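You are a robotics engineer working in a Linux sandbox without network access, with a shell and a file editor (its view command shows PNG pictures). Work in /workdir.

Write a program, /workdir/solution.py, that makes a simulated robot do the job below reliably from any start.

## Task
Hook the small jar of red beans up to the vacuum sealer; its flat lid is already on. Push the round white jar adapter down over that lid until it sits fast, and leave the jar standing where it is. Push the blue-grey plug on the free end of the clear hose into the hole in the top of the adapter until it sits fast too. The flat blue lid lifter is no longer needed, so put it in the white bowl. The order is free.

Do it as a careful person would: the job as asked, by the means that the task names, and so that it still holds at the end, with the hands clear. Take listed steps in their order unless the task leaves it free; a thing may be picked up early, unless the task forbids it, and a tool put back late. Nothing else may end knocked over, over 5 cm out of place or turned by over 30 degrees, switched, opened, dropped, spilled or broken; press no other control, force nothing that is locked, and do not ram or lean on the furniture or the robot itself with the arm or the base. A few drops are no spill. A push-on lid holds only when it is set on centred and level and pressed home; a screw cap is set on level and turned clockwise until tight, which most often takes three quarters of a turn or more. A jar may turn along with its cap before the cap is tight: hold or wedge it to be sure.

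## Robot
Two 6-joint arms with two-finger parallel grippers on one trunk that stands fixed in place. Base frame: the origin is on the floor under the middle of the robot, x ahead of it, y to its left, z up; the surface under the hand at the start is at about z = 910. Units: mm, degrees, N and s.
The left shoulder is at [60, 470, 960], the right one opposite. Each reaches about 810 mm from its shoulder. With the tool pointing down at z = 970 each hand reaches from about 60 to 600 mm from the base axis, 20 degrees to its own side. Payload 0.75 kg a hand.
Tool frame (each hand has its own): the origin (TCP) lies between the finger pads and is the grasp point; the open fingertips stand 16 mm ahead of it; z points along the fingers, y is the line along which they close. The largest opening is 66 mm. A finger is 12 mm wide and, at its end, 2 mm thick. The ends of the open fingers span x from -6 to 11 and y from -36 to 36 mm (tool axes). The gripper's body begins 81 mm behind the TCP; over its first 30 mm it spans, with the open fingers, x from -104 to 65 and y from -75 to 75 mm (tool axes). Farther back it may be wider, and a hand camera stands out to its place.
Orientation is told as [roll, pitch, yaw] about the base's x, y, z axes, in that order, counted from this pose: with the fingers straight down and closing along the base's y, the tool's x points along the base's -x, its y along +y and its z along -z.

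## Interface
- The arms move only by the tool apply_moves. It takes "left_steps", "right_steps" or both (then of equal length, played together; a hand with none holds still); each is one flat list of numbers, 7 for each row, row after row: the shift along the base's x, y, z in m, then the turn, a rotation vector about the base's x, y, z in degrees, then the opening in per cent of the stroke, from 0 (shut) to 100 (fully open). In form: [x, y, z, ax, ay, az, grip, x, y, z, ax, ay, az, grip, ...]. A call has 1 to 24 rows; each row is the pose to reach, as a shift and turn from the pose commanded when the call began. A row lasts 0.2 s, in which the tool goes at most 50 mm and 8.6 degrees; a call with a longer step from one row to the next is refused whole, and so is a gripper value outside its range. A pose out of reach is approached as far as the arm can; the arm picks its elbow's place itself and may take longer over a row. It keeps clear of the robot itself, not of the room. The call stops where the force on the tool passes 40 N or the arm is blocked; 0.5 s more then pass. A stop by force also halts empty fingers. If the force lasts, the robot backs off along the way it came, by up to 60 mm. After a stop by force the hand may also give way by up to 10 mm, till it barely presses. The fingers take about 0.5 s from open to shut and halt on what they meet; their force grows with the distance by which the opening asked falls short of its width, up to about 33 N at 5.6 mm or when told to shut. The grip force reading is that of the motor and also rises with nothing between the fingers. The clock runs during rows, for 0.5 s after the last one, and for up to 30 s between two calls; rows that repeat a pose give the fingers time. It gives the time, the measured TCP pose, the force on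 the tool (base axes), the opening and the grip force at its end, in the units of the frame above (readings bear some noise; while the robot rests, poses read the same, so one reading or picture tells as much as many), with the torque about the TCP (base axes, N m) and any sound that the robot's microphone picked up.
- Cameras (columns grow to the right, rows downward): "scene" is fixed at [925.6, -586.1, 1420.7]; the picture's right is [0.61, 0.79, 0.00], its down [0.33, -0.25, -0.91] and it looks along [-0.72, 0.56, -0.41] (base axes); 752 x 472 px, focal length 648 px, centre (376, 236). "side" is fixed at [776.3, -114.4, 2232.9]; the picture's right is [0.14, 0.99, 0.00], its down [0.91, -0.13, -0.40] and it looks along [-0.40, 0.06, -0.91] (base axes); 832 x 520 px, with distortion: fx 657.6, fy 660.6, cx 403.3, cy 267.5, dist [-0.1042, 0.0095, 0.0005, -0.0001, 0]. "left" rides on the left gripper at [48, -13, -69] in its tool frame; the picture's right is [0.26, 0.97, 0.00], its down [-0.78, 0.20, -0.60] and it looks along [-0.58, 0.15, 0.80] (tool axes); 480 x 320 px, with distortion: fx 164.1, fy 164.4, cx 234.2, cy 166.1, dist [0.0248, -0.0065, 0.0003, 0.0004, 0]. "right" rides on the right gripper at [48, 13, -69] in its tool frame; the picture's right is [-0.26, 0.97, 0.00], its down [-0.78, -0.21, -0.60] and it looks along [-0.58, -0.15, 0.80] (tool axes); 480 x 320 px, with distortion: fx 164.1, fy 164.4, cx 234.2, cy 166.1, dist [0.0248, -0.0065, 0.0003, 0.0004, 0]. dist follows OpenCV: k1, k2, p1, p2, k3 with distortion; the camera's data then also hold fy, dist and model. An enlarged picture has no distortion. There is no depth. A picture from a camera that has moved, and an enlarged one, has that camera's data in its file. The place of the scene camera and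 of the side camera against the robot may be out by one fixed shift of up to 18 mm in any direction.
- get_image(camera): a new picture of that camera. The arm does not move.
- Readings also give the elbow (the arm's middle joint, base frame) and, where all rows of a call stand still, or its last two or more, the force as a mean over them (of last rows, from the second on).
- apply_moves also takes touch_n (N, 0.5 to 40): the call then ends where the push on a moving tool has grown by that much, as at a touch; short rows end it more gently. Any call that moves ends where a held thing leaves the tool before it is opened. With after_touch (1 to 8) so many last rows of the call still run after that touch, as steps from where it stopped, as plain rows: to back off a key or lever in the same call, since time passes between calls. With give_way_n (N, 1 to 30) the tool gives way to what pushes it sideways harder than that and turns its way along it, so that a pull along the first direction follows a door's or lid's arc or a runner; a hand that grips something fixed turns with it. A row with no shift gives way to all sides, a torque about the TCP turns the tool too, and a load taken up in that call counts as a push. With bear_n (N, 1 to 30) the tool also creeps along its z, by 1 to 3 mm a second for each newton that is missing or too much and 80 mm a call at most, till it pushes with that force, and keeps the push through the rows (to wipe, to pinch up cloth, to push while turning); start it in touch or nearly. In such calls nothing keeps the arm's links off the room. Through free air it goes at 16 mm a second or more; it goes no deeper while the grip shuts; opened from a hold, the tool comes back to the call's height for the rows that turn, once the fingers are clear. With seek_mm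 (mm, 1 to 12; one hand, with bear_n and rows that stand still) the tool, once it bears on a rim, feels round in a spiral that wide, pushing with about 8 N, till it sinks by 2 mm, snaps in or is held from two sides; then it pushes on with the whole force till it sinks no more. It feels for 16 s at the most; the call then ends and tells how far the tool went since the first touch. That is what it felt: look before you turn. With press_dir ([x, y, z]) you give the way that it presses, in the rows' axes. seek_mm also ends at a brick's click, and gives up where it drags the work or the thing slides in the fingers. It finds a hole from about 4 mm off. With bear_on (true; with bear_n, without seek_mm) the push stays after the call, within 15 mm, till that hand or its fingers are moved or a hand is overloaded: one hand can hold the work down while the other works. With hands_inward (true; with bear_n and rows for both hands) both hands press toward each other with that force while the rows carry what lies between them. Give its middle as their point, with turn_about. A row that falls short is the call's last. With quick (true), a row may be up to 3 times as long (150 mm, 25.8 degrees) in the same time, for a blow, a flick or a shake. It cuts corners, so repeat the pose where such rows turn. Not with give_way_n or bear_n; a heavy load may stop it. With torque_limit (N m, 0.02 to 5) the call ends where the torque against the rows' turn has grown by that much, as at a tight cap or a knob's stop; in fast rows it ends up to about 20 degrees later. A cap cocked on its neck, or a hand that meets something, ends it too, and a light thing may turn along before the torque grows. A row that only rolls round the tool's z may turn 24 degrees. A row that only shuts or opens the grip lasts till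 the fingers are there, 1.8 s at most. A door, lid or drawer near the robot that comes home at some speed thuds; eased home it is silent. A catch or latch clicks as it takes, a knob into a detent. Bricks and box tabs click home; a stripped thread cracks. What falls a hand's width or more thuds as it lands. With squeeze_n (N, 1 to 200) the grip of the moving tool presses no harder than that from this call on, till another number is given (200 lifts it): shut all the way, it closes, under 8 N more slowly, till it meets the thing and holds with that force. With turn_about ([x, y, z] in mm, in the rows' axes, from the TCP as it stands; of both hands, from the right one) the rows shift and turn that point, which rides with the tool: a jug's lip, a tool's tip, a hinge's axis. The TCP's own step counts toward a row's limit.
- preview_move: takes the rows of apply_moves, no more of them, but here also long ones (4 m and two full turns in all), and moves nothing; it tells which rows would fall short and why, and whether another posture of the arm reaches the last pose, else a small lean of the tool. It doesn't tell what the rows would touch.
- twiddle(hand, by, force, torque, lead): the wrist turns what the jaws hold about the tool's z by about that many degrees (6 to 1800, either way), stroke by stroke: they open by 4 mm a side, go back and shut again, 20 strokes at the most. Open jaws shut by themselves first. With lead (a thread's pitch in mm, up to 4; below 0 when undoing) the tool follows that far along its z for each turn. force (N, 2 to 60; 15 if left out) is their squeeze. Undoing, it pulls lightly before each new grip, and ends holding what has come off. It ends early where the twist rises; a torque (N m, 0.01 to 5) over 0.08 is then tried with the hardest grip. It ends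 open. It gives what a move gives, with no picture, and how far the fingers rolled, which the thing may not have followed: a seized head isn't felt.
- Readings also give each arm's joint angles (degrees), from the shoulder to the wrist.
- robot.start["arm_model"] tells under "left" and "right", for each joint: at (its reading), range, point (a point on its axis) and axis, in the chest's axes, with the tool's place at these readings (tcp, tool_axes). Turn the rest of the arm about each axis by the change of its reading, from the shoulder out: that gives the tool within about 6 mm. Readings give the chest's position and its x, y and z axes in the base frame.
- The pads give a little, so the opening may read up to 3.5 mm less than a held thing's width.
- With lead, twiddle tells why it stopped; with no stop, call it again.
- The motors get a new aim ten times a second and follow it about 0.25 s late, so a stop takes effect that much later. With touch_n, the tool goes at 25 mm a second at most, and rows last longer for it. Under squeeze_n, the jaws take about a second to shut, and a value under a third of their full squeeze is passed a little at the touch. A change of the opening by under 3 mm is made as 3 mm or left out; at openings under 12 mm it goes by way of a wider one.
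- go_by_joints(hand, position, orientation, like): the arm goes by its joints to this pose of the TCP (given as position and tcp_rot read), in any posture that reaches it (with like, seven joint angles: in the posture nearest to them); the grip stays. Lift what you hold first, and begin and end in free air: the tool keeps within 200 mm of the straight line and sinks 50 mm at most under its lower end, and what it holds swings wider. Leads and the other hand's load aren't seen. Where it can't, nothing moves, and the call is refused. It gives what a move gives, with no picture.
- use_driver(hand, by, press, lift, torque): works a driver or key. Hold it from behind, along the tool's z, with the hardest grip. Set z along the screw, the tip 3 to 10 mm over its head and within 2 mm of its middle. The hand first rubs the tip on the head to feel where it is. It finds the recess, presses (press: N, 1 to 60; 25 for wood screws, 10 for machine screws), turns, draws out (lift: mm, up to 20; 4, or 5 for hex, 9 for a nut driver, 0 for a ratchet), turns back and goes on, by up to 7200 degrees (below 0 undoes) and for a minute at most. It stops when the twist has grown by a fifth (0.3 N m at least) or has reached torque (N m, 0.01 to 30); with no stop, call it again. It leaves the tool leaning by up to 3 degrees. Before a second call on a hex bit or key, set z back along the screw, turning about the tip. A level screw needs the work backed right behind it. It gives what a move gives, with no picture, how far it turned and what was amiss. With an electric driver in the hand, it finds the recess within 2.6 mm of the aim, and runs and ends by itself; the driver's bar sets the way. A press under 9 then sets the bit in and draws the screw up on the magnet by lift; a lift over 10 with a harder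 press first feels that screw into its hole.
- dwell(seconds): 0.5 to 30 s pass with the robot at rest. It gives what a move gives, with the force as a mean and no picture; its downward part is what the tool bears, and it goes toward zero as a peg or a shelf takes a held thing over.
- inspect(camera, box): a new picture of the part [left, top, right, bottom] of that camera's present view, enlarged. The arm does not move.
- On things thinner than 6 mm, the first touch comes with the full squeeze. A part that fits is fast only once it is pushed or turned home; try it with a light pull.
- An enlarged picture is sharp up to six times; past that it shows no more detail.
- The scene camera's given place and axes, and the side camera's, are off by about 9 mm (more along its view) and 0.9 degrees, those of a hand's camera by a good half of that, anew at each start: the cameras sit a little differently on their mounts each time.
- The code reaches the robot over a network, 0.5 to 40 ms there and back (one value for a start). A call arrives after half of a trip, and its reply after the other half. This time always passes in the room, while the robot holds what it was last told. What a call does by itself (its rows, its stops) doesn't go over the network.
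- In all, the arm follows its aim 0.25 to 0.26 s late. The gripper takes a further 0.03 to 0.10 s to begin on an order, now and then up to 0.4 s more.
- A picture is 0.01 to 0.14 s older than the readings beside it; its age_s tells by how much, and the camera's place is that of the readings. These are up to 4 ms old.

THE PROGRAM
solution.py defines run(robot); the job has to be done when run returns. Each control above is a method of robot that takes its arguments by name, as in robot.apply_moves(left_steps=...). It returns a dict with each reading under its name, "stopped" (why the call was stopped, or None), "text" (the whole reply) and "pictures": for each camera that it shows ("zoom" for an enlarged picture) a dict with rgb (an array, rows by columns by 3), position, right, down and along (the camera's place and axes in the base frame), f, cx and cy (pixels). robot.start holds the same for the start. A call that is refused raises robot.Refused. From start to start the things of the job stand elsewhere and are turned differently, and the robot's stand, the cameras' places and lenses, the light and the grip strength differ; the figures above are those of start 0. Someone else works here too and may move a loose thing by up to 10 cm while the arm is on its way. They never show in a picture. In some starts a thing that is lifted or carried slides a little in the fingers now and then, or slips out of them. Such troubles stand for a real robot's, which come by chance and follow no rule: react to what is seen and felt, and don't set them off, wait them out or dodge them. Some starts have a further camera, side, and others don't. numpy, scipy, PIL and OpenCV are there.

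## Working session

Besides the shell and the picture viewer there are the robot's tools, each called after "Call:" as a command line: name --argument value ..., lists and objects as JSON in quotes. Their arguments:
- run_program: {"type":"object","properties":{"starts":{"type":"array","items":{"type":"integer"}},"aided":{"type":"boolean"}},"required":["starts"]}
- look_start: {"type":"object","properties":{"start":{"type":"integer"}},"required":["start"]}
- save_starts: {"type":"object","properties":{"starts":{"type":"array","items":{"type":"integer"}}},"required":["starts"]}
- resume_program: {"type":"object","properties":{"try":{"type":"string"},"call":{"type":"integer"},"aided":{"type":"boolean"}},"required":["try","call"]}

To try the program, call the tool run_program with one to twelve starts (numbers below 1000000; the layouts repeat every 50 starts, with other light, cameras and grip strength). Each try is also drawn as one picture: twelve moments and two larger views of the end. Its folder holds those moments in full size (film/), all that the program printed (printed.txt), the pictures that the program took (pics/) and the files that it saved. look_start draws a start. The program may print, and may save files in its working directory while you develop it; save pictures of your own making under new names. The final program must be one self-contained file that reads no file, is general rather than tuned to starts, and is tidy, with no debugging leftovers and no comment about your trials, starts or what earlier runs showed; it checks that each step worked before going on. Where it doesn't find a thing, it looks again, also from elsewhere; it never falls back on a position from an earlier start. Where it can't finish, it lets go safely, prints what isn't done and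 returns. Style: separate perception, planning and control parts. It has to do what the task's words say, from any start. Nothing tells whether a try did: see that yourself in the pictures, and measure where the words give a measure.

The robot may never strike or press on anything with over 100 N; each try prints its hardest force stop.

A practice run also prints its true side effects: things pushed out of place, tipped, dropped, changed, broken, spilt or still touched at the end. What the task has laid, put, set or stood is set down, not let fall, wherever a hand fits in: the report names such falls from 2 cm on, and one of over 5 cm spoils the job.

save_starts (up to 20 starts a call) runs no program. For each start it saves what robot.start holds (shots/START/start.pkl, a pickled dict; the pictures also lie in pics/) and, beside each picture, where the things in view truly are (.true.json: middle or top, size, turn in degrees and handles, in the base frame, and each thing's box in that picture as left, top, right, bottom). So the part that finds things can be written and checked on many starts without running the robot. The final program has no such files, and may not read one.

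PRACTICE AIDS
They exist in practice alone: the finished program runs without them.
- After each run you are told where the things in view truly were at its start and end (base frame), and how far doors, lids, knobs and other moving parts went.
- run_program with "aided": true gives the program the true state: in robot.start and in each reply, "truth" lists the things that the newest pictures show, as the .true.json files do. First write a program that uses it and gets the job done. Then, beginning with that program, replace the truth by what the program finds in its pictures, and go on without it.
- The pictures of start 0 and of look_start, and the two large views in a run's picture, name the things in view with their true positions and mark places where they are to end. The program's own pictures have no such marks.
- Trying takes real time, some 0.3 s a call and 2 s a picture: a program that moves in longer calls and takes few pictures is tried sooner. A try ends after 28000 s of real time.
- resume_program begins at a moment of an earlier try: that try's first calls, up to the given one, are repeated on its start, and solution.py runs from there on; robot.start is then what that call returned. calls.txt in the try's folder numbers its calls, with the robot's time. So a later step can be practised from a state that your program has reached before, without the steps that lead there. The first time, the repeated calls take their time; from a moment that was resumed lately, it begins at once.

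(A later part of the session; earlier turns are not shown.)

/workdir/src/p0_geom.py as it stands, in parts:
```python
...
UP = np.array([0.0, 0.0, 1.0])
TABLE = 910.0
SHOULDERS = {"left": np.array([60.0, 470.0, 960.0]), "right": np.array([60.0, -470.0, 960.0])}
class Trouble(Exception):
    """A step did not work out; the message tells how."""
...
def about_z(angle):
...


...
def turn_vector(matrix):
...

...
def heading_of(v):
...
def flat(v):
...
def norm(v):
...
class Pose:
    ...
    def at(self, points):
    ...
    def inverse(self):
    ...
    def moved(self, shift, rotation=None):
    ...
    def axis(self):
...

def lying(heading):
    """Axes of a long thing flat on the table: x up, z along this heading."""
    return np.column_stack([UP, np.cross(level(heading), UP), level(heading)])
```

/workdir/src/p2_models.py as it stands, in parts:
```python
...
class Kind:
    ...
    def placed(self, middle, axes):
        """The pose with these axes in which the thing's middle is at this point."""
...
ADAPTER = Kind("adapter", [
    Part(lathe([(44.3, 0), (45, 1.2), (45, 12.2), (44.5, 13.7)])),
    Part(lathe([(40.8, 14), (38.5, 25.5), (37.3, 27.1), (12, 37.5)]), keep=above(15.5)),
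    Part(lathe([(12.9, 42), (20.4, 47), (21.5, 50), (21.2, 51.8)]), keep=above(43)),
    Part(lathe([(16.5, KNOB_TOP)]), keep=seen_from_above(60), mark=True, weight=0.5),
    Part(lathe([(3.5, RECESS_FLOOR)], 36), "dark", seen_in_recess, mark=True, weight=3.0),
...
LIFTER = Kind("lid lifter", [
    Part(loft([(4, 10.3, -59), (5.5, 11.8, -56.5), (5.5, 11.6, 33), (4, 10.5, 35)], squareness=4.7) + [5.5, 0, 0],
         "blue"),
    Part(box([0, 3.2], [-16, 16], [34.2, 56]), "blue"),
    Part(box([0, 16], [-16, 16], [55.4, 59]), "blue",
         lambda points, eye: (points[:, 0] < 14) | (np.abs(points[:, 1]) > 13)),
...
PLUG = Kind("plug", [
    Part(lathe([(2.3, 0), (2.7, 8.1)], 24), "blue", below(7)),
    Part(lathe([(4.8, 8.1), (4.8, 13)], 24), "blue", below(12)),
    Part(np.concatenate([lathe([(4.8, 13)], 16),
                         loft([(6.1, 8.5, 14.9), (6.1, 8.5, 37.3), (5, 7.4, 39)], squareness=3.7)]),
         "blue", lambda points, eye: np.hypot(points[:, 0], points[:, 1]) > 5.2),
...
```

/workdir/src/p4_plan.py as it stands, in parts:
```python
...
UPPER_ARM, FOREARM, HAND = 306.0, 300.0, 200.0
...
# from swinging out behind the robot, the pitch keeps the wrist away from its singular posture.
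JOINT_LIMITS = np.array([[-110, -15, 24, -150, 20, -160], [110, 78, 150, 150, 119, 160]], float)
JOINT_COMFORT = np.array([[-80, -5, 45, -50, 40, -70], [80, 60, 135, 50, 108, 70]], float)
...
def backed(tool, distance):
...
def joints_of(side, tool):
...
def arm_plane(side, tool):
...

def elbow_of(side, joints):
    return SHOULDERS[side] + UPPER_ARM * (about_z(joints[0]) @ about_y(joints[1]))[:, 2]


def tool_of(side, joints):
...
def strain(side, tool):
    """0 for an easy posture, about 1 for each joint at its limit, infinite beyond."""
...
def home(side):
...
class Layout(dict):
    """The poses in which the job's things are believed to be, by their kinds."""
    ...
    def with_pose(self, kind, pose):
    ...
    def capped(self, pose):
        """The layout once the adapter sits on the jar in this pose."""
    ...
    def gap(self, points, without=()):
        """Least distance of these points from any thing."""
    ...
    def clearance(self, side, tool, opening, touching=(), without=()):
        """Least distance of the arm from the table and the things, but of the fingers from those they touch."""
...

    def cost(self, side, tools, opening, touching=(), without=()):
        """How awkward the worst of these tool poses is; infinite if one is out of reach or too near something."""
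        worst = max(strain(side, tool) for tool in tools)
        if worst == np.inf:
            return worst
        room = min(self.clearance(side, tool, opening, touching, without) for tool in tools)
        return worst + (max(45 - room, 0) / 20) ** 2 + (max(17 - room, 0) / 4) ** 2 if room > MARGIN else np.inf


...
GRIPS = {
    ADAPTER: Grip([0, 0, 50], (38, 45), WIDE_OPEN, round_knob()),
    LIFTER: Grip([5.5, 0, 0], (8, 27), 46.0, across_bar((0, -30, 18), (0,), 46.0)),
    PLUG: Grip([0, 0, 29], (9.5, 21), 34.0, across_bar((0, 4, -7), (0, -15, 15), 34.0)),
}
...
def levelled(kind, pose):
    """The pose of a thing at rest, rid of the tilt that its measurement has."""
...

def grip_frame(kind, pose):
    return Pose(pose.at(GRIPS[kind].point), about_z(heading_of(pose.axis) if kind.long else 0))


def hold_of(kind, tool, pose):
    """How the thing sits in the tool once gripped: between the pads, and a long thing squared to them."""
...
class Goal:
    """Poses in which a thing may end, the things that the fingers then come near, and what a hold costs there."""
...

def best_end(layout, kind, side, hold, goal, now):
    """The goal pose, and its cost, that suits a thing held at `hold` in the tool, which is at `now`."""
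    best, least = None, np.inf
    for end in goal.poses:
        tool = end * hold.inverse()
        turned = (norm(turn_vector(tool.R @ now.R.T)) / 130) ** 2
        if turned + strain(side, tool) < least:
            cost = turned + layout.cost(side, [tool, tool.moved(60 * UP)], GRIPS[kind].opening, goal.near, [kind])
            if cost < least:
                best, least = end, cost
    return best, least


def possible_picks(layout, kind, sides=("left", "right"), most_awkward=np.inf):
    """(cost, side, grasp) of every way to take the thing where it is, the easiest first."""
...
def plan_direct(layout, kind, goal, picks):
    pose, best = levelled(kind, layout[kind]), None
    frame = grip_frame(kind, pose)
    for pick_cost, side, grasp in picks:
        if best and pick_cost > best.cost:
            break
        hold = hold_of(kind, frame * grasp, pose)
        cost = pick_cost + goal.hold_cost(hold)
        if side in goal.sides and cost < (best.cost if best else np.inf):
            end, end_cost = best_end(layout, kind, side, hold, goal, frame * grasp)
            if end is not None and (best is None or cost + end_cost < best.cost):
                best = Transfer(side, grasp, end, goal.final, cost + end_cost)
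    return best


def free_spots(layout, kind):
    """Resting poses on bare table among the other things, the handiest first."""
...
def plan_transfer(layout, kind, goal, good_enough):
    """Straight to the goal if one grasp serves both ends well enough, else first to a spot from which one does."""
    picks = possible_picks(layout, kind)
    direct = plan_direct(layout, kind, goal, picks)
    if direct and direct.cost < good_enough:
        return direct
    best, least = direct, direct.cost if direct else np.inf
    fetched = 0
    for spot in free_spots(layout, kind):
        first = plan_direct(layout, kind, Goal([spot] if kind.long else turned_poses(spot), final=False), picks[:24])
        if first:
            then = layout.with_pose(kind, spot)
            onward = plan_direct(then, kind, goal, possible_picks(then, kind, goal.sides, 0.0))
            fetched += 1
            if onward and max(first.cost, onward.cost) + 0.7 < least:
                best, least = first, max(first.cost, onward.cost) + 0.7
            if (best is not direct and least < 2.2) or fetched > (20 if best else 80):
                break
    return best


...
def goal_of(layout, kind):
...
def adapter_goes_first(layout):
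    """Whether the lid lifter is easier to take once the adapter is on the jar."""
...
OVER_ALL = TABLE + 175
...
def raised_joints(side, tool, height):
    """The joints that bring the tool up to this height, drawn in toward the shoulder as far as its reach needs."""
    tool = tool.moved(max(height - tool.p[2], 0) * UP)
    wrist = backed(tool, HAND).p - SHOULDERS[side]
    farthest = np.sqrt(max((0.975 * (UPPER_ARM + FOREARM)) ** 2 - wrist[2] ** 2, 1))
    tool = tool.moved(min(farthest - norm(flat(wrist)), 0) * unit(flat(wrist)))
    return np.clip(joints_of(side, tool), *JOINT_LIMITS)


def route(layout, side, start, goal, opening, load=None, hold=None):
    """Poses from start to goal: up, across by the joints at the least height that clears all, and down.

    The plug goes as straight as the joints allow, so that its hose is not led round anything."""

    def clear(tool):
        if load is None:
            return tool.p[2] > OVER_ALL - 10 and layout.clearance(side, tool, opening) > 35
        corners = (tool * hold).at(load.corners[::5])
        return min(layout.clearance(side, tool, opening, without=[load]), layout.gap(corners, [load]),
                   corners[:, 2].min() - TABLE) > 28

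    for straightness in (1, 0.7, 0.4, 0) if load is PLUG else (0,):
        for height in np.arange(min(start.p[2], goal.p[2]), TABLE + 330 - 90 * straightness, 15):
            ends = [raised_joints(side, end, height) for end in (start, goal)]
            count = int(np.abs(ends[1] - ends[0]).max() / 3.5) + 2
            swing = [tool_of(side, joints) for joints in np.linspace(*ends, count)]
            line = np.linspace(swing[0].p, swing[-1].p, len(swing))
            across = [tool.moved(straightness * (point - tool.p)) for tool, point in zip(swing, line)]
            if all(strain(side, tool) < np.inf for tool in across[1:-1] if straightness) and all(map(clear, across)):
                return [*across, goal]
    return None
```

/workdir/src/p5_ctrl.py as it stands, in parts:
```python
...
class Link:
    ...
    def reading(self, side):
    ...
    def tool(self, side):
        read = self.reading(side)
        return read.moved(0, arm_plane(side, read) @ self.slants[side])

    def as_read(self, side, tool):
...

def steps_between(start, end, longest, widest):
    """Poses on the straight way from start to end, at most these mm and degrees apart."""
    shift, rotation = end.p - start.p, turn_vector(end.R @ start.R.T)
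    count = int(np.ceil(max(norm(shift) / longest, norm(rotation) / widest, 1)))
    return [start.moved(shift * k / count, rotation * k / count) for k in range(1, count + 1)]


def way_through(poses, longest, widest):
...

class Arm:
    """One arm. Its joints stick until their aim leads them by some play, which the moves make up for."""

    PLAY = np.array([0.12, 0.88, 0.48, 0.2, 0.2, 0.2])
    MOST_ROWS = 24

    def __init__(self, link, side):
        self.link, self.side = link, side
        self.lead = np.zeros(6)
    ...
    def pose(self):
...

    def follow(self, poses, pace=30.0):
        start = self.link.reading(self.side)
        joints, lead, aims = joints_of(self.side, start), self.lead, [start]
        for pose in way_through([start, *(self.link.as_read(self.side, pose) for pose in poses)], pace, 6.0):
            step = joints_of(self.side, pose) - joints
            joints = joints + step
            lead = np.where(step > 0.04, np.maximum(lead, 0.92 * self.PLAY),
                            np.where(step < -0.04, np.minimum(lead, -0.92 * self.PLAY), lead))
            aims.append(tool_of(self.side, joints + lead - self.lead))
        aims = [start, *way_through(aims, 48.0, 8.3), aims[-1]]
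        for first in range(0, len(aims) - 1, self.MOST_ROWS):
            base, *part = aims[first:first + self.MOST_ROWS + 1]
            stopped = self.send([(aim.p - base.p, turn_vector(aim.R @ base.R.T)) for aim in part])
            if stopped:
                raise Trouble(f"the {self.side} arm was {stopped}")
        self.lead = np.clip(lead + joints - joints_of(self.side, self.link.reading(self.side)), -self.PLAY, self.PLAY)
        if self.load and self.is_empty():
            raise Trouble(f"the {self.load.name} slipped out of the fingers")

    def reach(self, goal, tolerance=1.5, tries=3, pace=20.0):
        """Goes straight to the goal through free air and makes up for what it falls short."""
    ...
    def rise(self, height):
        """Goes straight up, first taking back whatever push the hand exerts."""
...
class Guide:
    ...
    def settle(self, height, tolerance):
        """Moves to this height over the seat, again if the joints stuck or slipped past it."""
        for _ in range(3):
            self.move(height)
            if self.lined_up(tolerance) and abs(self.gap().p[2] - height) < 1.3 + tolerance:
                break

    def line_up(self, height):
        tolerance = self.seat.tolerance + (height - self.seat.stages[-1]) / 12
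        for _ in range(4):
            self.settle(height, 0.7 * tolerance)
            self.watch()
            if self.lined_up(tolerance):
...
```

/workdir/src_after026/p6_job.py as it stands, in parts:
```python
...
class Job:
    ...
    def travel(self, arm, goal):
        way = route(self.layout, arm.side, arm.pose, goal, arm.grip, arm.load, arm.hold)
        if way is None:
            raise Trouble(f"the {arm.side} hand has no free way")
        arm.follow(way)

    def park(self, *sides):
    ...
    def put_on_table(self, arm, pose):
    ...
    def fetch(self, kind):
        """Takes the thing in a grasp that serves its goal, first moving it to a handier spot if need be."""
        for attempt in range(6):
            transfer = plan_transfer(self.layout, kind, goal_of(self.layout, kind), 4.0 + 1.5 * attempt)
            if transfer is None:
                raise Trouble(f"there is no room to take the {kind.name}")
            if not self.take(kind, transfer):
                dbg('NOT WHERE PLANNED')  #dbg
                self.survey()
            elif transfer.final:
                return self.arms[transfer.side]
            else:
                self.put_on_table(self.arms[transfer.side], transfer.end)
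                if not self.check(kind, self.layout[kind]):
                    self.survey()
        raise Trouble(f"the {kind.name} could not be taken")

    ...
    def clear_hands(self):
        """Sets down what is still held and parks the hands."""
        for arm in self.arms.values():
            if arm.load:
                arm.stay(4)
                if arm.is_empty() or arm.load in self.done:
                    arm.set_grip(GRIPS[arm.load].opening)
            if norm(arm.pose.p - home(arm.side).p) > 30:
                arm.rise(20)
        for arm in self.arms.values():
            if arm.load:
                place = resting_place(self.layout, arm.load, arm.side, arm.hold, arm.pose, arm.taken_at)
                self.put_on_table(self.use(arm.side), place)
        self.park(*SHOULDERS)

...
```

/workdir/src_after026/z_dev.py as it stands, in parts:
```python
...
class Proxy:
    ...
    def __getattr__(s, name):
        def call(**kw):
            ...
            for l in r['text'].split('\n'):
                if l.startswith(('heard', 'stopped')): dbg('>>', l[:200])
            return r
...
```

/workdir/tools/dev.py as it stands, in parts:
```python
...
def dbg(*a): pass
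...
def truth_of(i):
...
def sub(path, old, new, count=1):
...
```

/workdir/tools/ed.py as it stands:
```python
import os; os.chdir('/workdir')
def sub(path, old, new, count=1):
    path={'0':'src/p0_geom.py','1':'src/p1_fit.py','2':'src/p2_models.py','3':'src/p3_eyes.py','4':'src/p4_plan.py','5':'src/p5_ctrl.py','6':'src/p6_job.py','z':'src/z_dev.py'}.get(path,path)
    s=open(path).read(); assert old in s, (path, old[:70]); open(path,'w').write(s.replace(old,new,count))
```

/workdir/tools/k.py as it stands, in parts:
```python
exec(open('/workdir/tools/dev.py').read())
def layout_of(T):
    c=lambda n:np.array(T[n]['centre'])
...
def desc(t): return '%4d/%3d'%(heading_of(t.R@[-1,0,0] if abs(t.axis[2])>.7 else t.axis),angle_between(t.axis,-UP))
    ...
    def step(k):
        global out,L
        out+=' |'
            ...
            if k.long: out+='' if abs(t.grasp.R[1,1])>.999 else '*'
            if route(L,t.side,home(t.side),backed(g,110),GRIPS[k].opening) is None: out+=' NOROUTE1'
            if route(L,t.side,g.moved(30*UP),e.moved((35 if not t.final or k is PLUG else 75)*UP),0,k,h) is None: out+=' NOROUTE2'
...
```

```bash
cd /workdir && python - <<'EOF'
import pickle
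st=pickle.load(open('/workdir/shots/3/start.pkl','rb'))
m=st['arm_model']['left']
print([ (j['range']) for j in (m['joints'] if isinstance(m,dict) and 'joints' in m else [])] or m)
EOF
python - <<'EOF'
exec(open('/workdir/tools/ed.py').read())
# slant as a kinematic helper
sub('4', '''def elbow_of(side, joints):''', '''def slanted(side, tool, slant):
    """The tool turned about its TCP by this rotation vector in the axes of its arm's plane."""
    return tool.moved(0, arm_plane(side, tool) @ slant)


def elbow_of(side, joints):''')
sub('5', '''        read = self.reading(side)
        return read.moved(0, arm_plane(side, read) @ self.slants[side])
''', '''        return slanted(side, self.reading(side), self.slants[side])
''')
sub('4', 'JOINT_LIMITS = np.array([[-110, -15, 24, -150, 20, -160], [110, 78, 150, 150, 119, 160]], float)',
         'JOINT_LIMITS = np.array([[-110, -15, 33, -150, 20, -160], [110, 78, 150, 150, 117, 160]], float)')
sub('4', '''(0.975 * (UPPER_ARM + FOREARM))''', '''(0.955 * (UPPER_ARM + FOREARM))''')
sub('4', '''def route(layout, side, start, goal, opening, load=None, hold=None):''', '''def route(layout, side, slant, start, goal, opening, load=None, hold=None):''')
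sub('4', '''    for straightness in (1, 0.7, 0.4, 0) if load is PLUG else (0,):
''', '''    if layout.clearance(side, goal, opening, without=[load]) <= 0:
        return None
    for straightness in (1, 0.7, 0.4, 0) if load is PLUG else (0,):
''')
sub('4', '''            ends = [raised_joints(side, end, height) for end in (start, goal)]
''', '''            ends = [raised_joints(side, slanted(side, end, -slant), height) for end in (start, goal)]
''')
sub('4', '''            swing = [tool_of(side, joints) for joints in np.linspace(*ends, count)]
''', '''            swing = [slanted(side, tool_of(side, joints), slant) for joints in np.linspace(*ends, count)]
''')
sub('4', '''            if all(strain(side, tool) < np.inf for tool in across[1:-1] if straightness) and all(map(clear, across)):
                return [*across, goal]
''', '''            reachable = (strain(side, slanted(side, tool, -slant)) < np.inf for tool in across[1:-1] if straightness)
            if all(reachable) and all(map(clear, across)):
                return [*across, goal]
''')
# roll
sub('4', '''def grip_frame(kind, pose):''', '''def rolled_along(kind, pose, before, after):
    """The pose rolled about the thing's length by the quarter turns that lie between two other poses of it."""
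    quarters = round(heading_of(before.R.T @ after.R[:, 0]) / 90)
    return kind.placed(pose.at(kind.middle), pose.R @ about_z(90 * quarters))


def grip_frame(kind, pose):''')
sub('6', '''            transfer = plan_transfer(self.layout, kind, goal_of(self.layout, kind), 4.0 + 1.5 * attempt)
''', '''            planned = self.layout[kind]
            transfer = plan_transfer(self.layout, kind, goal_of(self.layout, kind), 4.0 + 1.5 * attempt)
''')
sub('6', '''                self.put_on_table(self.arms[transfer.side], transfer.end)
''', '''                spot = rolled_along(kind, transfer.end, planned, self.layout[kind])
                self.put_on_table(self.arms[transfer.side], spot)
''')
# cut calls
sub('5', '''                raise Trouble(f"the {self.side} arm was {stopped}")
''', '''                raise Trouble(f"the {self.side} arm was {stopped}")
            if "out of reach" in self.link.readings["text"]:
                break
''')
sub('5', '''    def follow(self, poses, pace=30.0):
''', '''    def follow(self, poses, pace=30.0):
        """Goes through these poses, but no farther than the first that is out of reach."""
''')
sub('6', '''        way = route(self.layout, arm.side, arm.pose, goal, arm.grip, arm.load, arm.hold)
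        if way is None:
            raise Trouble(f"the {arm.side} hand has no free way")
        arm.follow(way)
''', '''        for _ in range(3):
            way = route(self.layout, arm.side, self.link.slants[arm.side], arm.pose, goal, arm.grip, arm.load, arm.hold)
            if way is None:
                raise Trouble(f"the {arm.side} hand has no free way")
            arm.follow(way)
            dbg('travel miss %.0f mm %.0f deg' % (norm(arm.pose.p - goal.p), norm(turn_vector(arm.pose.R @ goal.R.T))))  #dbg
            if norm(arm.pose.p - goal.p) < 30 and norm(turn_vector(arm.pose.R @ goal.R.T)) < 12:
                return
        raise Trouble(f"the {arm.side} arm fell short of its aim")
''')
sub('6', '''            if norm(arm.pose.p - home(arm.side).p) > 30:
                arm.rise(20)
''', '''            if arm.pose.p[2] < OVER_ALL + 45:
                arm.rise(20)
''')
sub('z', "if l.startswith(('heard', 'stopped')):", "if l.startswith(('heard', 'stopped')) or 'out of reach' in l or 'leant' in l:")
s=open('/workdir/tools/k.py').read()
s=s.replace('route(L,t.side,','route(L,t.side,SL,').replace("def layout_of","SL=np.array([1.5,-6.,0])\ndef layout_of",1)
open('/workdir/tools/k.py','w').write(s)
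EOF
grep -n "route(" src/*.py; python - <<'EOF'
exec(open('/workdir/tools/dev.py').read())
for s in SHOULDERS: print(joints_of(s,home(s)), strain(s,home(s)))
EOF
(python tools/k.py 0 25 > /tmp/k_new_a.txt & python tools/k.py 25 50 > /tmp/k_new_b.txt; wait); cat /tmp/k_old_a.txt /tmp/k_old_b.txt | sed 's/ [0-9]*s$//' > /tmp/ko; cat /tmp/k_new_a.txt /tmp/k_new_b.txt | sed 's/ [0-9]*s$//' > /tmp/kn; diff /tmp/ko /tmp/kn | cut -c1-230; grep -c "NOROUTE\|NONE" /tmp/kn
```

```text
{'at': [49.58, 7.89, 0.0, 59.41, -0.02, 113.37, 49.54], 'range': [[-175.0, 175.0], [-104.0, 70.0], [0.0, 0.0], [2.0, 178.0], [-175.0, 175.0], [-105.0, 126.0], [-175.0, 175.0]], 'point': [[60.0, 470.0, -48.0], [60.0, 470.0, 0.0], [60.0, 470.0, 0.0], [125.0, 393.7, 289.0], [244.6, 253.3, 366.2], [304.4, 183.0, 404.7], [303.6, 184.0, 300.0]], 'axis': [[0.0, 0.0, -1.0], [0.7613, 0.6484, 0.0], [0.0, 0.0, 0.0], [0.7613, 0.6484, 0.0], [-0.5982, 0.7023, -0.3859], [0.7612, 0.6485, 0.0003], [0.0074, -0.0092, 0.9999]], 'slides': [False, False, False, False, False, False, False], 'tcp': [303.0, 184.9, 205.0], 'tool_axes': [[-1.0, -0.0002, 0.0067], [-0.0002, 1.0, 0.0092], [-0.0067, 0.0092, -0.9999]]}
src/p4_plan.py:417:def route(layout, side, slant, start, goal, opening, load=None, hold=None):
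src/p6_job.py:23:            way = route(self.layout, arm.side, self.link.slants[arm.side], arm.pose, goal, arm.grip, arm.load, arm.hold)
[  0.    -3.96  73.53   0.   110.43   0.  ] 0.07303796654463253
[  0.    -3.96  73.53   0.   110.43   0.  ] 0.07303796654463253
1,4c1,4
<  0 | r  16/ 10>  16/ 10 c1.2 g62 | l -75/ 32> -75/ 32 c0.0 g63 w3 | l 102/  9>-100/ 80 c1.0 g50 w3
<  1 | r 120/ 23> 101/ 20 c3.0 g56* | l -75/ 32> -75/ 32 c0.0 g63 w3 | l 102/ 29> 102/ 29 c0.3 g40 RELAY[59 12] l 102/  0>-100/ 90 c1.1 g40 w3
<  2 | l -75/ 32> -75/ 32 c0.0 g45 w3 | r  69/ 10>  69/  9 c1.7 g30 | l 102/  9>-100/ 80 c1.0 g47 w3
<  3 | r   7/ 10>   8/ 10 c2.9 g18 | l -44/ 32> -44/ 32 c0.0 g53 w3 | l 102/ 29> 102/ 29 c0.5 g37 RELAY[59 12] l 102/  0>-100/ 90 c1.8 g38 w3
---
>  0 | r  16/ 20>  16/ 20 c1.7 g53 | l -75/ 32> -75/ 32 c0.0 g63 w3 | l 102/  9>-100/ 80 c1.0 g50 w3
>  1 | r 120/ 23> 101/ 20 c3.5 g56* | l -75/ 32> -75/ 32 c0.0 g63 w3 | l 102/ 29> 102/ 29 c0.3 g40 RELAY[59 12] l 102/  0>-100/ 90 c1.1 g40 w3
>  2 | l -75/ 32> -75/ 32 c0.0 g45 w3 | r  69/ 10>  69/  9 c2.0 g30 | l 102/  9>-100/ 80 c1.0 g47 w3
>  3 | r   7/ 10>   8/ 10 c2.9 g18 | l -44/ 32> -44/ 32 c0.0 g53 w3 | l -75/ 15>-110/100 c6.1 g17* w3
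6c6
<  5 | r  94/  9>  63/  9 c1.1 g55 | l  14/ 32>  14/ 32 c0.0 g45 w3 | l 102/  0>-100/ 90 c1.5 g31 w3
---
>  5 | r  94/  9>  48/  9 c1.2 g55 | l  14/ 32>  14/ 32 c0.0 g45 w3 | l 102/  0>-100/ 90 c1.5 g31 w3
10,18c10,18
<  9 | r  78/  0>  78/  0 c0.9 g72 | l -29/ 32> -29/ 32 c1.1 g25 w3 | l 102/ 29> 102/ 29 c0.5 g39 RELAY[59 12] l 102/  0>-110/ 90 c1.6 g32 w3
< 10 | r   6/  9>   6/  9 c1.0 g50 | l-105/ 56> -90/ 56 c0.8 g42 w3 | l 102/  9>-100/ 80 c1.1 g75 w3
< 11 | r  13/ 20>  13/ 20 c2.6 g26 | l-105/ 56> -90/ 56 c0.5 g33 w3 | l 102/  9>-100/ 80 c1.1 g57 w3
< 12 | r 111/ 15>  94/  9 c2.6 g31* | r  44/ 32>  44/ 32 c0.1 g41 RELAY[-147  123] l   0/ 56> -14/ 56 c0.4 g34 w3 | l -78/  9>-120/100 c3.6 g32 w3
< 13 | r 106/ 23>  71/ 19 c3.0 g56* | l   0/ 32>   0/ 32 c0.0 g45 w3 | l 102/ 29> 102/ 29 c0.3 g40 RELAY[-59 -12] l 102/  0> -90/ 90 c1.1 g47 w3
< 14 | r 116/  0> 101/  0 c1.0 g72 | l -75/ 56> -90/ 56 c0.4 g48 w3 | l 102/  9>-110/ 80 c1.2 g75 w3
< 15 | r 144/ 23> 109/ 19 c3.2 g51* | l-105/ 20>-105/ 20 c0.4 g32 w3 | l 102/  9>-100/ 80 c0.9 g75 w3
< 16 | r  92/ 10>  92/ 10 c1.0 g43 | r  59/ 20>  59/ 20 c0.0 g45 RELAY[-29 -18] l   0/ 56> -14/ 56 c0.9 g30 w3 | l 102/  9>-100/ 80 c1.2 g50 w3
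< 17 | r  72/ 10>  72/ 10 c1.4 g42 | l   0/ 44>   0/ 44 c0.0 g50 w3 | l 102/ 29> 102/ 29 c0.6 g37 RELAY[59 12] l 102/  0>-100/ 90 c2.0 g33 w3
---
>  9 | r  78/  0>  78/  0 c0.9 g72 | l   0/ 56> -14/ 56 c1.1 g24 w3 | l 102/ 29> 102/ 29 c0.5 g39 RELAY[59 12] l 102/  0>-110/ 90 c1.6 g32 w3
> 10 | r   6/  9>   6/  9 c1.0 g50 | l -90/ 44> -90/ 44 c1.1 g26 w3 | l 102/  0>-110/ 90 c1.2 g77 w3
> 11 | r  13/ 20>  13/ 20 c2.6 g26 | l-105/ 56> -90/ 56 c0.6 g33 w3 | l 102/  0>-110/ 90 c1.2 g70 w3
> 12 | r 111/ 15>  94/  9 c2.7 g31* | r  44/ 32>  44/ 32 c0.1 g41 RELAY[-147  123] l   0/ 56> -14/ 56 c0.4 g34 w3 | l -78/  9>-120/100 c4.0 g32 w3
> 13 | r 106/ 23>  71/ 19 c3.5 g56* | l   0/ 32>   0/ 32 c0.0 g45 w3 | l 102/ 29> 102/ 29 c0.3 g40 RELAY[-59 -12] l 102/  0> -90/ 90 c1.1 g47 w3
> 14 | r 116/  0> 101/  0 c1.0 g72 | l -75/ 56> -90/ 56 c1.0 g48 w3 | l 102/  9>-110/ 80 c1.2 g75 w3
> 15 | l -40/  0>  50/  0 c1.3 g34 RELAY[ 24 -45] r  50/ 20>  50/ 20 c1.6 g33 | l-105/ 20>-105/ 20 c0.4 g32 w3 | l 102/  9>-100/ 80 c0.9 g75 w3
> 16 | r  92/ 10>  92/ 10 c1.0 g43 | r  59/ 20>  59/ 20 c0.0 g45 RELAY[-64 -18] l   0/ 56> -14/ 56 c0.3 g47 w3 | l 102/  9>-100/ 80 c1.2 g50 w3
> 17 | r  74/ 15>  72/ 10 c2.1 g52* | l   0/ 44>   0/ 44 c0.0 g50 w3 | l -73/ 23>-110/110 c6.6 g23* w3
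20,21c20,21
< 19 | r  11/ 10>  11/ 10 c2.3 g25 | l   0/ 32>   0/ 32 c0.0 g44 w3 | l  87/  0>-110/ 90 c2.2 g31* w3
< 20 | r  20/  0>  20/  0 c0.9 g47 | l -14/ 56> -29/ 56 c0.1 g42 w3 | l  87/  0>-120/ 90 c3.9 g19* w3
---
> 19 | r  11/ 10>  11/ 10 c2.8 g25 | l   0/ 32>   0/ 32 c0.0 g44 w3 | l  87/  0>-110/ 90 c2.2 g31* w3
> 20 | r  20/  0>  20/  0 c0.9 g47 | l -14/ 56> -29/ 56 c0.1 g42 w3 | l  87/  0>-120/ 90 c4.4 g19* w3
23c23
< 22 | r -19/ 12> -18/  0 c2.1 g61* | l -90/ 44> -90/ 44 c0.0 g41 w3 | l 102/  9>-110/ 80 c1.1 g75 w3
---
> 22 | r -21/ 15> -18/ 10 c2.1 g61* | l -90/ 44> -90/ 44 c0.0 g41 w3 | l 102/  9>-110/ 80 c1.1 g75 w3
28,29c28,29
< 27 | r  86/  9>  55/  9 c1.2 g41 | l -14/ 20> -14/ 20 c0.0 g47 w3 | l 102/  9>-100/ 80 c0.9 g75 w3
< 28 | l -75/ 32> -75/ 32 c0.0 g62 w3 | r 104/ 20>  89/ 20 c2.2 g53 | l 102/ 29> 102/ 29 c0.3 g37 RELAY[59 12] l 102/  0>-100/ 90 c1.1 g38 w3
---
> 27 | r  86/  9>  55/  9 c1.3 g41 | l -14/ 20> -14/ 20 c0.0 g47 w3 | l 102/  9>-100/ 80 c0.9 g75 w3
> 28 | l -75/ 32> -75/ 32 c0.0 g62 w3 | r 104/ 29>  89/ 29 c2.5 g36 | l 102/ 29> 102/ 29 c0.3 g37 RELAY[59 12] l 102/  0>-100/ 90 c1.1 g38 w3
31c31
< 30 | r 138/ 20> 107/ 20 c2.0 g53 | l -75/ 44> -90/ 44 c0.1 g57 w3 | l 102/  0>-100/ 90 c1.0 g45 w3
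---
> 30 | r 138/ 12> 123/  0 c2.1 g72* | l -75/ 44> -90/ 44 c0.1 g57 w3 | l 102/  0>-100/ 90 c1.0 g45 w3
34,38c34,38
< 33 | r  66/ 10>  66/  9 c1.2 g55 | l -75/ 44> -75/ 44 c0.0 g57 w3 | l -92/ 40> -78/ 39 c3.6 g17* RELAY[59 12] l 102/  0>-100/ 90 c2.0 g34 w3
< 34 | r  52/ 10>  52/ 10 c1.2 g52 | l -75/ 32> -75/ 32 c0.0 g63 w3 | l 102/ 29> 102/ 29 c0.4 g40 RELAY[59 12] l 102/  0>-100/ 90 c1.1 g40 w3
< 35 | r  95/ 10>  95/ 10 c1.1 g62 | l   0/ 56>   0/ 56 c0.5 g32 w3 | l 102/  0>-100/ 90 c1.2 g48 w3
< 36 | r  65/ 20>  65/ 20 c2.2 g50 | l  29/ 44>  29/ 44 c0.1 g49 w3 | l 102/ 29> 102/ 29 c0.3 g40 RELAY[-59 -12] l 102/  0> -90/ 90 c1.5 g33 w3
< 37 | r  92/ 23>  88/ 19 c2.9 g49* | l  29/ 56>   0/ 56 c0.3 g39 w3 | l 102/  0>-100/ 90 c2.0 g26 w3
---
> 33 | r  66/ 10>  66/  9 c1.5 g55 | l -75/ 44> -75/ 44 c0.0 g57 w3 | l -92/ 40> -78/ 39 c5.5 g17* RELAY[34  7] l -73/ 23>-100/110 c6.5 g28* w3
> 34 | r  52/ 20>  52/ 20 c1.3 g48 | l -75/ 32> -75/ 32 c0.0 g63 w3 | l 102/ 29> 102/ 29 c0.4 g40 RELAY[59 12] l 102/  0>-100/ 90 c1.1 g40 w3
> 35 | r  95/ 20>  95/ 20 c1.3 g48 | l   0/ 56>   0/ 56 c0.5 g32 w3 | l 102/  0>-100/ 90 c1.2 g48 w3
> 36 | r  65/ 29>  65/ 29 c3.6 g32 | l  29/ 44>  29/ 44 c0.1 g49 w3 | l 102/ 29> 102/ 29 c0.3 g40 RELAY[-59 -12] l 102/  0> -90/ 90 c1.5 g33 w3
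> 37 | r  92/ 23>  88/ 19 c3.5 g49* | l  29/ 56>   0/ 56 c0.3 g39 w3 | l 102/  0>-100/ 90 c2.0 g26 w3
43,44c43,44
< 42 | r  86/ 20>  86/ 20 c1.8 g39 | l  14/ 56>   0/ 56 c1.2 g24 w3 | l 102/  0>-100/ 90 c1.1 g46 w3
< 43 | r  20/ 23>  10/ 19 c2.8 g56* | l -75/ 20> -75/ 20 c0.0 g67 w3 | l -83/ 41> -78/ 38 c6.3 g15* RELAY[59 12] l 102/ 12>-100/ 90 c3.1 g33* w3
---
> 42 | r  86/ 20>  86/ 20 c2.0 g39 | l  14/ 56>   0/ 56 c1.2 g24 w3 | l 102/  0>-100/ 90 c1.1 g46 w3
> 43 | r  20/ 23>  10/ 19 c3.0 g56* | l -75/ 20> -75/ 20 c0.0 g67 w3 | l -83/ 41> -78/ 38 c6.3 g15* RELAY[59 12] l 102/ 20> -90/ 70 c3.7 g17 w3
46,47c46,47
< 45 | r  -3/ 29>  41/ 29 c1.0 g38 RELAY[ 25 -47] r  41/ 10>  41/ 10 c1.1 g40 | l-105/ 44>-105/ 44 c0.1 g45 w3 | l 102/  9>-110/ 80 c1.1 g75 w3
< 46 | r   4/ 20>   4/ 19 c2.0 g53 | l   0/ 32>   0/ 32 c0.9 g29 w3 | l 102/  0>-100/ 90 c2.9 g18 w3
---
> 45 | r  -3/ 29>  41/ 29 c1.0 g38 RELAY[ 25 -47] r  41/ 10>  41/ 10 c1.2 g40 | l-105/ 44>-105/ 44 c0.1 g45 w3 | l 102/  9>-110/ 80 c1.1 g75 w3
> 46 | r   4/ 20>   4/ 19 c2.6 g53 | l   0/ 32>   0/ 32 c0.9 g29 w3 | l 102/  0>-100/ 90 c2.9 g18 w3
49,50c49,50
< 48 | r  13/  0>  13/  0 c1.0 g42 | r  29/ 32>  29/ 32 c0.0 g52 RELAY[-81 -37] l -14/ 56> -14/ 56 c0.5 g38 w3 | l 102/  0>-110/ 90 c1.9 g43 w3
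< 49 | r  52/  9>  52/  9 c1.0 g55 | r  44/ 32>   0/ 32 c0.1 g46 RELAY[-33 -45] l -29/ 56> -14/ 56 c0.6 g31 w3 | l 102/  0>-100/ 90 c1.3 g57 w3
---
> 48 | r  13/  0>  13/  0 c1.0 g42 | r  29/ 32>  29/ 32 c0.0 g52 RELAY[-81 -37] l -14/ 56> -14/ 56 c1.1 g38 w3 | l -78/  9>-130/100 c3.0 g46 w3
> 49 | r  52/  9>  52/  9 c1.0 g55 | r  44/ 32>   0/ 32 c0.1 g46 RELAY[-33 -45] l -29/ 56> -14/ 56 c0.7 g31 w3 | l 102/  0>-100/ 90 c1.3 g57 w3
0
```

```bash
cd /workdir && python - <<'EOF'
exec(open('/workdir/tools/ed.py').read())
sub('4', 'JOINT_LIMITS = np.array([[-110, -15, 33, -150, 20, -160], [110, 78, 150, 150, 117, 160]], float)',
         'JOINT_LIMITS = np.array([[-110, -15, 24, -150, 20, -160], [110, 78, 150, 150, 119, 160]], float)')
EOF
cat > tools/k2.py <<'EOF'
__n=__name__; __name__='x'
exec(open('/workdir/tools/k.py').read())
def room(L,side,tool,op,load,hold,touch=()):
    r=L.clearance(side,tool,op,touching=touch,without=[load])
    return r if load is None else min(r,L.gap((tool*hold).at(load.corners[::5]),[load]))
def legs(L,side,sl,a,b,op,load=None,hold=None,touch=()):
    w=route(L,side,sl,a,b,op,load,hold)
    if w is None: return 'NOROUTE'
    up=min(room(L,side,t,op,load,hold,touch) for t in steps_between(a,w[0],12,4)); dn=min(room(L,side,t,op,load,hold,touch) for t in steps_between(w[-2],b,12,4))
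    ra,rb=room(L,side,a,op,load,hold,touch),room(L,side,b,op,load,hold,touch)
    J=np.array([joints_of(side,slanted(side,t,-sl)) for t in way_through([a,*w],20,5)])
    out=''
    if up<min(14,ra-3): out+=' UP %.0f(%.0f) in %.0f'%(up,ra,norm(flat(w[0].p-a.p)))
    if dn<min(14,rb-3): out+=' DOWN %.0f(%.0f) in %.0f'%(dn,rb,norm(flat(w[-2].p-b.p)))
    if J[:,2].min()<22: out+=' bend %.0f (ends %.0f %.0f)'%(J[:,2].min(),J[0,2],J[-1,2])
    if J[:,4].max()>123: out+=' pitch %.0f (ends %.0f %.0f)'%(J[:,4].max(),J[0,4],J[-1,4])
    if J[:,4].min()<12: out+=' singular %.0f'%J[:,4].min()
    return out
seed0=int(sys.argv[1]); n=0
for seed in range(seed0,int(sys.argv[2])):
    rng=np.random.default_rng(seed); i=seed%50
    T=truth_of(i); T.setdefault('grey hose plug',{'centre':[442,339,916]}); L=layout_of(T)
    for k in L: L[k]=L[k].moved(rng.normal(0,[7,7,5]))
    sl={s:np.array([rng.normal(0,1.5),rng.normal(-2,3),0]) for s in SHOULDERS}
    for k in (*((ADAPTER,LIFTER) if adapter_goes_first(L) else (LIFTER,ADAPTER)),PLUG):
        for m in range(3):
            t=plan_transfer(L,k,goal_of(L,k),4+1.5*m)
            if t is None: print(seed,k.name,'NONE'); break
            s=t.side; g=grip_frame(k,L[k])*t.grasp; h=hold_of(k,g,levelled(k,L[k])); e=t.end*h.inverse(); op=GRIPS[k].opening
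            res=[legs(L,s,sl[s],home(s),backed(g,110),op),
                 legs(L,s,sl[s],g.moved(30*UP),e.moved((35 if not t.final else 51 if k is PLUG else 75)*UP),0,k,h)]
            J=[joints_of(s,slanted(s,x,-sl[s])) for x in (g,e)]
            L[k]=t.end
            away=flat(-e.axis)+max(-e.axis[2],.4)*UP
            res.append(legs(L,s,sl[s],e.moved(60*away+20*UP),home(s),op,touch=[k])); n+=3
            if min(j[2] for j in J)<22: res.append('END bend %.0f %.0f'%(J[0][2],J[1][2]))
            if any(res): print(seed,k.name,s,'final' if t.final else 'relay','c%.1f'%t.cost,res,flush=True)
            if t.final: break
        if k is ADAPTER: L=L.capped(L[k])
        if k is LIFTER: L.pop(k)
print(n,'routes')
EOF
(timeout 560 python tools/k2.py 0 100 > /tmp/a.txt & timeout 560 python tools/k2.py 100 200 > /tmp/b.txt; wait); cat /tmp/a.txt /tmp/b.txt | cut -c1-200
```

```text
1 lid lifter right final c3.0 [' bend 22 (ends 71 22)', '', '', 'END bend 22 104']
9 adapter left final c0.9 ['', ' bend 21 (ends 21 56)', '']
29 plug left final c1.8 [' bend 16 (ends 71 16)', '', '']
33 plug left final c5.5 [' bend 15 (ends 70 15)', ' UP 2(13) in 117', '']
36 lid lifter right final c2.5 [' bend 22 (ends 73 22)', '', '']
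37 adapter left final c0.9 ['', ' UP 12(23) in 23', '']
46 plug left final c1.6 [' bend 21 (ends 72 21)', '', '']
48 adapter left final c1.1 ['', ' UP 12(36) in 69', '']
53 plug left final c1.8 [' bend 19 (ends 73 19)', '', '']
55 lid lifter right final c1.2 ['', ' bend 15 (ends 54 15)', '']
56 adapter left final c0.1 ['', ' bend 22 (ends 22 73)', '']
62 adapter left final c0.4 ['', ' UP 14(49) in 61', '']
66 adapter left final c3.9 ['', ' UP 8(18) in 64', '']
76 adapter left final c1.3 ['', ' UP 11(28) in 49', '']
80 lid lifter right final c1.6 [' bend 9 (ends 71 9)', '', '']
83 lid lifter right final c1.2 [' bend 19 (ends 71 19)', '', '']
85 lid lifter right final c1.1 [' bend 9 (ends 69 9)', '', '']
86 plug NONE
93 lid lifter right final c3.2 [' bend 19 (ends 71 19)', '', '', 'END bend 15 112']
93 plug NONE
94 lid lifter right final c1.6 [' bend 1 (ends 71 1)', '', '']
98 plug left final c2.2 [' bend 1 (ends 71 1)', '', '']
993 routes
105 lid lifter right final c1.3 ['', ' bend 1 (ends 54 1)', '']
110 adapter left final c1.1 [' bend 22 (ends 70 22)', ' UP 7(43) in 111 bend 4 (ends 4 49)', '', 'END bend 13 68']
112 plug left final c4.0 [' bend 19 (ends 70 19)', '', '']
117 lid lifter right final c1.5 [' bend 1 (ends 69 1)', '', '']
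117 plug left final c2.3 [' bend 15 (ends 72 15)', '', '']
133 lid lifter right final c1.5 [' bend 1 (ends 68 1)', ' bend 21 (ends 21 39)', '']
135 adapter left final c0.6 [' bend 15 (ends 68 15)', ' UP 0(35) in 84 bend 15 (ends 15 51)', '', 'END bend 17 67']
136 adapter left final c0.7 ['', ' UP 0(19) in 52', '']
141 plug NONE
148 adapter left final c0.7 ['', ' bend 20 (ends 20 57)', '', 'END bend 22 72']
148 plug left final c3.1 [' bend 20 (ends 70 20)', '', '']
157 adapter left final c1.0 [' bend 8 (ends 69 8)', ' UP 13(51) in 72', '']
162 plug left final c3.9 [' bend 1 (ends 69 1)', '', '']
167 adapter left final c0.0 ['', ' bend 20 (ends 20 57)', '']
167 plug left final c1.9 [' bend 1 (ends 69 1) pitch 124 (ends 117 124)', '', '']
181 lid lifter right final c3.3 [' bend 10 (ends 70 10)', '', '']
184 lid lifter right final c1.2 [' bend 21 (ends 71 21)', '', '']
186 lid lifter right final c2.3 [' bend 1 (ends 69 1)', ' bend 1 (ends 1 77)', '', 'END bend 1 88']
186 adapter left final c0.2 ['', ' UP 10(28) in 47', '']
189 lid lifter right final c2.2 [' bend 22 (ends 70 22)', '', '']
193 plug left final c2.9 ['', ' UP 10(17) in 56', '']
198 plug left final c1.9 [' bend 18 (ends 72 18)', '', '']
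990 routes
```

```bash
cd /workdir; cat > /tmp/none.py <<'EOF'
__name__='x'
exec(open('/workdir/tools/k.py').read())
for seed in (86,93,141,33):
    rng=np.random.default_rng(seed); i=seed%50
    T=truth_of(i); T.setdefault('grey hose plug',{'centre':[442,339,916]}); L=layout_of(T); L0=Layout(L)
    for k in L: L[k]=L[k].moved(rng.normal(0,[7,7,5]))
    print(seed,'jar',L0[JAR].p,'->',L[JAR].p,'plug',L0[PLUG].at(PLUG.middle),'->',L[PLUG].at(PLUG.middle))
    L=L.capped(SEATS[ADAPTER].home(L[JAR])); L.pop(LIFTER)
    picks=possible_picks(L,PLUG); goal=goal_of(L,PLUG)
    print('  picks',len(picks),[(round(c,1),s,desc(grip_frame(PLUG,L[PLUG])*g)) for c,s,g in picks[:4]])
    print('  spots',[s.at(PLUG.middle)[:2].round() for s in free_spots(L,PLUG)])
    for spot in free_spots(L,PLUG):
        first=plan_direct(L,PLUG,Goal([spot],final=False),picks[:24]); then=L.with_pose(PLUG,spot)
        on=plan_direct(then,PLUG,goal,possible_picks(then,PLUG,goal.sides,0.0)); on2=plan_direct(then,PLUG,goal,possible_picks(then,PLUG,goal.sides))
        print('   ',first and round(first.cost,1), on and round(on.cost,1), on2 and round(on2.cost,1))
EOF
python /tmp/none.py; python - <<'EOF'
exec(open('/workdir/tools/dev.py').read())
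for i in range(50):
    T=truth_of(i); j=np.array(T['sealed bean jar']['centre']); p=np.array(T.get('grey hose plug',{'centre':[442,339,916]})['centre'])
    print(i,j[:2],p[:2],int(norm(flat(j-p))),end=' | ' if i%3!=2 else '\n')
EOF
```

```text
86 jar [ 500.  241. 1034.] -> [ 488.46  239.22 1037.35] plug [442. 339. 916.] -> [453.22 339.65 903.74]
  picks 120 [(np.float64(0.4), 'left', ' 102/ 20'), (np.float64(0.6), 'left', ' 102/ 20'), (np.float64(1.0), 'left', ' 102/ 20'), (np.float64(1.3), 'left', ' 117/ 20')]
  spots [array([487., 347.]), array([419., 332.]), array([512., 352.]), array([395., 327.])]
    0.7 None None
    0.7 None 4.8
    0.7 None 5.2
    0.5 None 3.1
93 jar [ 371.  316. 1034.] -> [ 378.75  310.31 1039.89] plug [442. 339. 916.] -> [435.19 335.23 921.55]
  picks 0 []
  spots [array([494., 348.])]
    None 16.0 4.3
141 jar [ 476.  257. 1034.] -> [ 467.94  269.43 1033.89] plug [442. 389. 916.] -> [450.63 378.42 921.47]
  picks 174 [(0.0, 'left', ' 102/ 29'), (0.1, 'left', ' 102/ 29'), (0.2, 'left', ' 102/ 29'), (np.float64(0.3), 'left', ' 102/ 20')]
  spots [array([485., 386.]), array([416., 371.]), array([509., 391.]), array([392., 366.])]
    0.1 None 5.3
    0.1 None 9.3
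    0.1 None 3.8
    0.1 None 4.3
33 jar [ 399.  273. 1034.] -> [ 401.79  269.06 1036.94] plug [492. 289. 916.] -> [499.12 278.8  917.32]
  picks 26 [(np.float64(3.3), 'left', ' -92/ 50'), (np.float64(3.4), 'left', ' -92/ 50'), (np.float64(3.5), 'left', ' -92/ 50'), (np.float64(4.4), 'left', ' -83/ 41')]
  spots [array([533., 286.]), array([558., 291.])]
    5.4 7.2 5.5
    4.6 None 3.4
0 [339. 194.] [442. 339.] 177 | 1 [376. 244.] [442. 339.] 115 | 2 [320. 208.] [442. 339.] 179
3 [424. 199.] [492. 289.] 112 | 4 [482. 137.] [442. 289.] 157 | 5 [375. 210.] [442. 339.] 145
6 [316.  62.] [442. 239.] 217 | 7 [375. 125.] [442. 239.] 132 | 8 [302.  95.] [442. 289.] 239
9 [407. 135.] [442. 239.] 109 | 10 [381. 115.] [492. 289.] 206 | 11 [388. 136.] [492. 289.] 185
12 [426. 143.] [542. 239.] 150 | 13 [547. 276.] [442 339] 122 | 14 [310.  61.] [442. 239.] 221
15 [316. 201.] [442. 389.] 226 | 16 [381.  70.] [442. 239.] 179 | 17 [427. 203.] [492. 289.] 107
18 [311. 128.] [442. 239.] 171 | 19 [393. 193.] [492. 289.] 137 | 20 [331.  63.] [442. 139.] 134
21 [446. 169.] [442. 289.] 120 | 22 [355.  42.] [442. 289.] 261 | 23 [325.  98.] [442. 339.] 267
24 [333. 158.] [442. 289.] 170 | 25 [329.  37.] [442. 239.] 231 | 26 [400.   4.] [442. 239.] 238
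27 [338. 191.] [442. 389.] 223 | 28 [378. 246.] [442. 339.] 112 | 29 [428. 178.] [492. 289.] 128
30 [320. 273.] [442. 389.] 168 | 31 [375. 202.] [442. 339.] 152 | 32 [307. 182.] [442. 289.] 172
33 [399. 273.] [492. 289.] 94 | 34 [364. 258.] [442. 339.] 112 | 35 [481. 130.] [442. 289.] 163
36 [500. 241.] [442. 339.] 113 | 37 [401. 199.] [442. 339.] 145 | 38 [317. 152.] [442. 339.] 224
39 [372. 193.] [442. 339.] 161 | 40 [451.  88.] [442. 239.] 151 | 41 [476. 257.] [442. 389.] 136
42 [455. 176.] [442. 339.] 163 | 43 [371. 316.] [442. 339.] 74 | 44 [421. 181.] [442. 289.] 110
45 [320. 109.] [442. 339.] 260 | 46 [411. 184.] [492. 289.] 132 | 47 [410. 168.] [442. 339.] 173
48 [398.  62.] [492. 189.] 158 | 49 [463.  67.] [442. 239.] 173 | 
```

```bash
cd /workdir && python - <<'EOF'
exec(open('/workdir/tools/ed.py').read())
sub('4', '''    def cost(self, side, tools, opening, touching=(), without=()):''', '''    def room_for(self, load, side, tool, hold):
        """Least distance of the arm and of the load that it holds from the table and the other things."""
        corners = (tool * hold).at(load.corners[::5])
        return min(self.clearance(side, tool, GRIPS[load].widths[1], without=[load]), self.gap(corners, [load]),
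                   corners[:, 2].min() - TABLE)

    def cost(self, side, tools, opening, touching=(), without=()):''')
sub('4', '''        corners = (tool * hold).at(load.corners[::5])
        return min(layout.clearance(side, tool, opening, without=[load]), layout.gap(corners, [load]),
                   corners[:, 2].min() - TABLE) > 28
''', '''        return layout.room_for(load, side, tool, hold) > 28
''')
sub('4', '''def best_end(layout, kind, side, hold, goal, now):''', '''def lift_cost(layout, kind, side, tool, hold):
    """What it costs that a hand far out must draw in, past other things, while it lifts or lowers its load."""
    low = tool.moved(30 * UP)
    top = tool_of(side, raised_joints(side, low, OVER_ALL + 35))
    if norm(flat(top.p - low.p)) < 5:
        return 0.0
    drawn_in, upright = (min(layout.room_for(kind, side, step, hold) for step in steps_between(low, end, 20, 10))
                         for end in (top, low.moved((top.p[2] - low.p[2]) * UP)))
    return (max(min(upright, 30) - drawn_in, 0) / 9) ** 2


def best_end(layout, kind, side, hold, goal, now):''')
sub('4', '''            if cost < least:
                best, least = end, cost
''', '''            if cost < least and (cost := cost + lift_cost(layout, kind, side, tool, hold)) < least:
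                best, least = end, cost
''')
sub('4', '''            end, end_cost = best_end(layout, kind, side, hold, goal, frame * grasp)
''', '''            cost += lift_cost(layout, kind, side, frame * grasp, hold)
            end, end_cost = best_end(layout, kind, side, hold, goal, frame * grasp)
''')
sub('4', '''            onward = plan_direct(then, kind, goal, possible_picks(then, kind, goal.sides, 0.0))
''', '''            most_awkward = np.inf if kind is PLUG else 0.0
            onward = plan_direct(then, kind, goal, possible_picks(then, kind, goal.sides, most_awkward))
''')
# the way helpers are geometry
s=open('/workdir/src/p5_ctrl.py').read()
a=s.index('def steps_between'); b=s.index('class Arm:')
block=s[a:b]; open('/workdir/src/p5_ctrl.py','w').write(s[:a]+s[b:])
sub('0','def lying(heading):', block+'def lying(heading):')
EOF
(timeout 570 python tools/k2.py 0 100 > /tmp/a.txt & timeout 570 python tools/k2.py 100 200 > /tmp/b.txt; wait); cat /tmp/a.txt /tmp/b.txt | grep "UP\|DOWN\|NO\|routes\|END\|sing" | cut -c1-200
```

```text
1 lid lifter right final c3.0 [' bend 22 (ends 71 22)', '', '', 'END bend 22 104']
93 lid lifter right final c3.2 [' bend 19 (ends 71 19)', '', '', 'END bend 15 112']
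93 plug NONE
1017 routes
110 adapter left final c1.2 [' bend 11 (ends 70 11)', ' bend 5 (ends 5 70)', '', 'END bend 8 83']
135 adapter left final c1.2 ['', ' UP 11(31) in 48', '']
136 adapter left final c0.9 ['', ' UP 9(19) in 26', '']
148 adapter left final c0.8 ['', ' bend 20 (ends 20 57)', '', 'END bend 22 72']
186 lid lifter right final c2.3 [' bend 1 (ends 69 1)', ' bend 1 (ends 1 77)', '', 'END bend 1 88']
193 plug left final c3.1 ['', ' UP 10(16) in 55', '']
1011 routes
```

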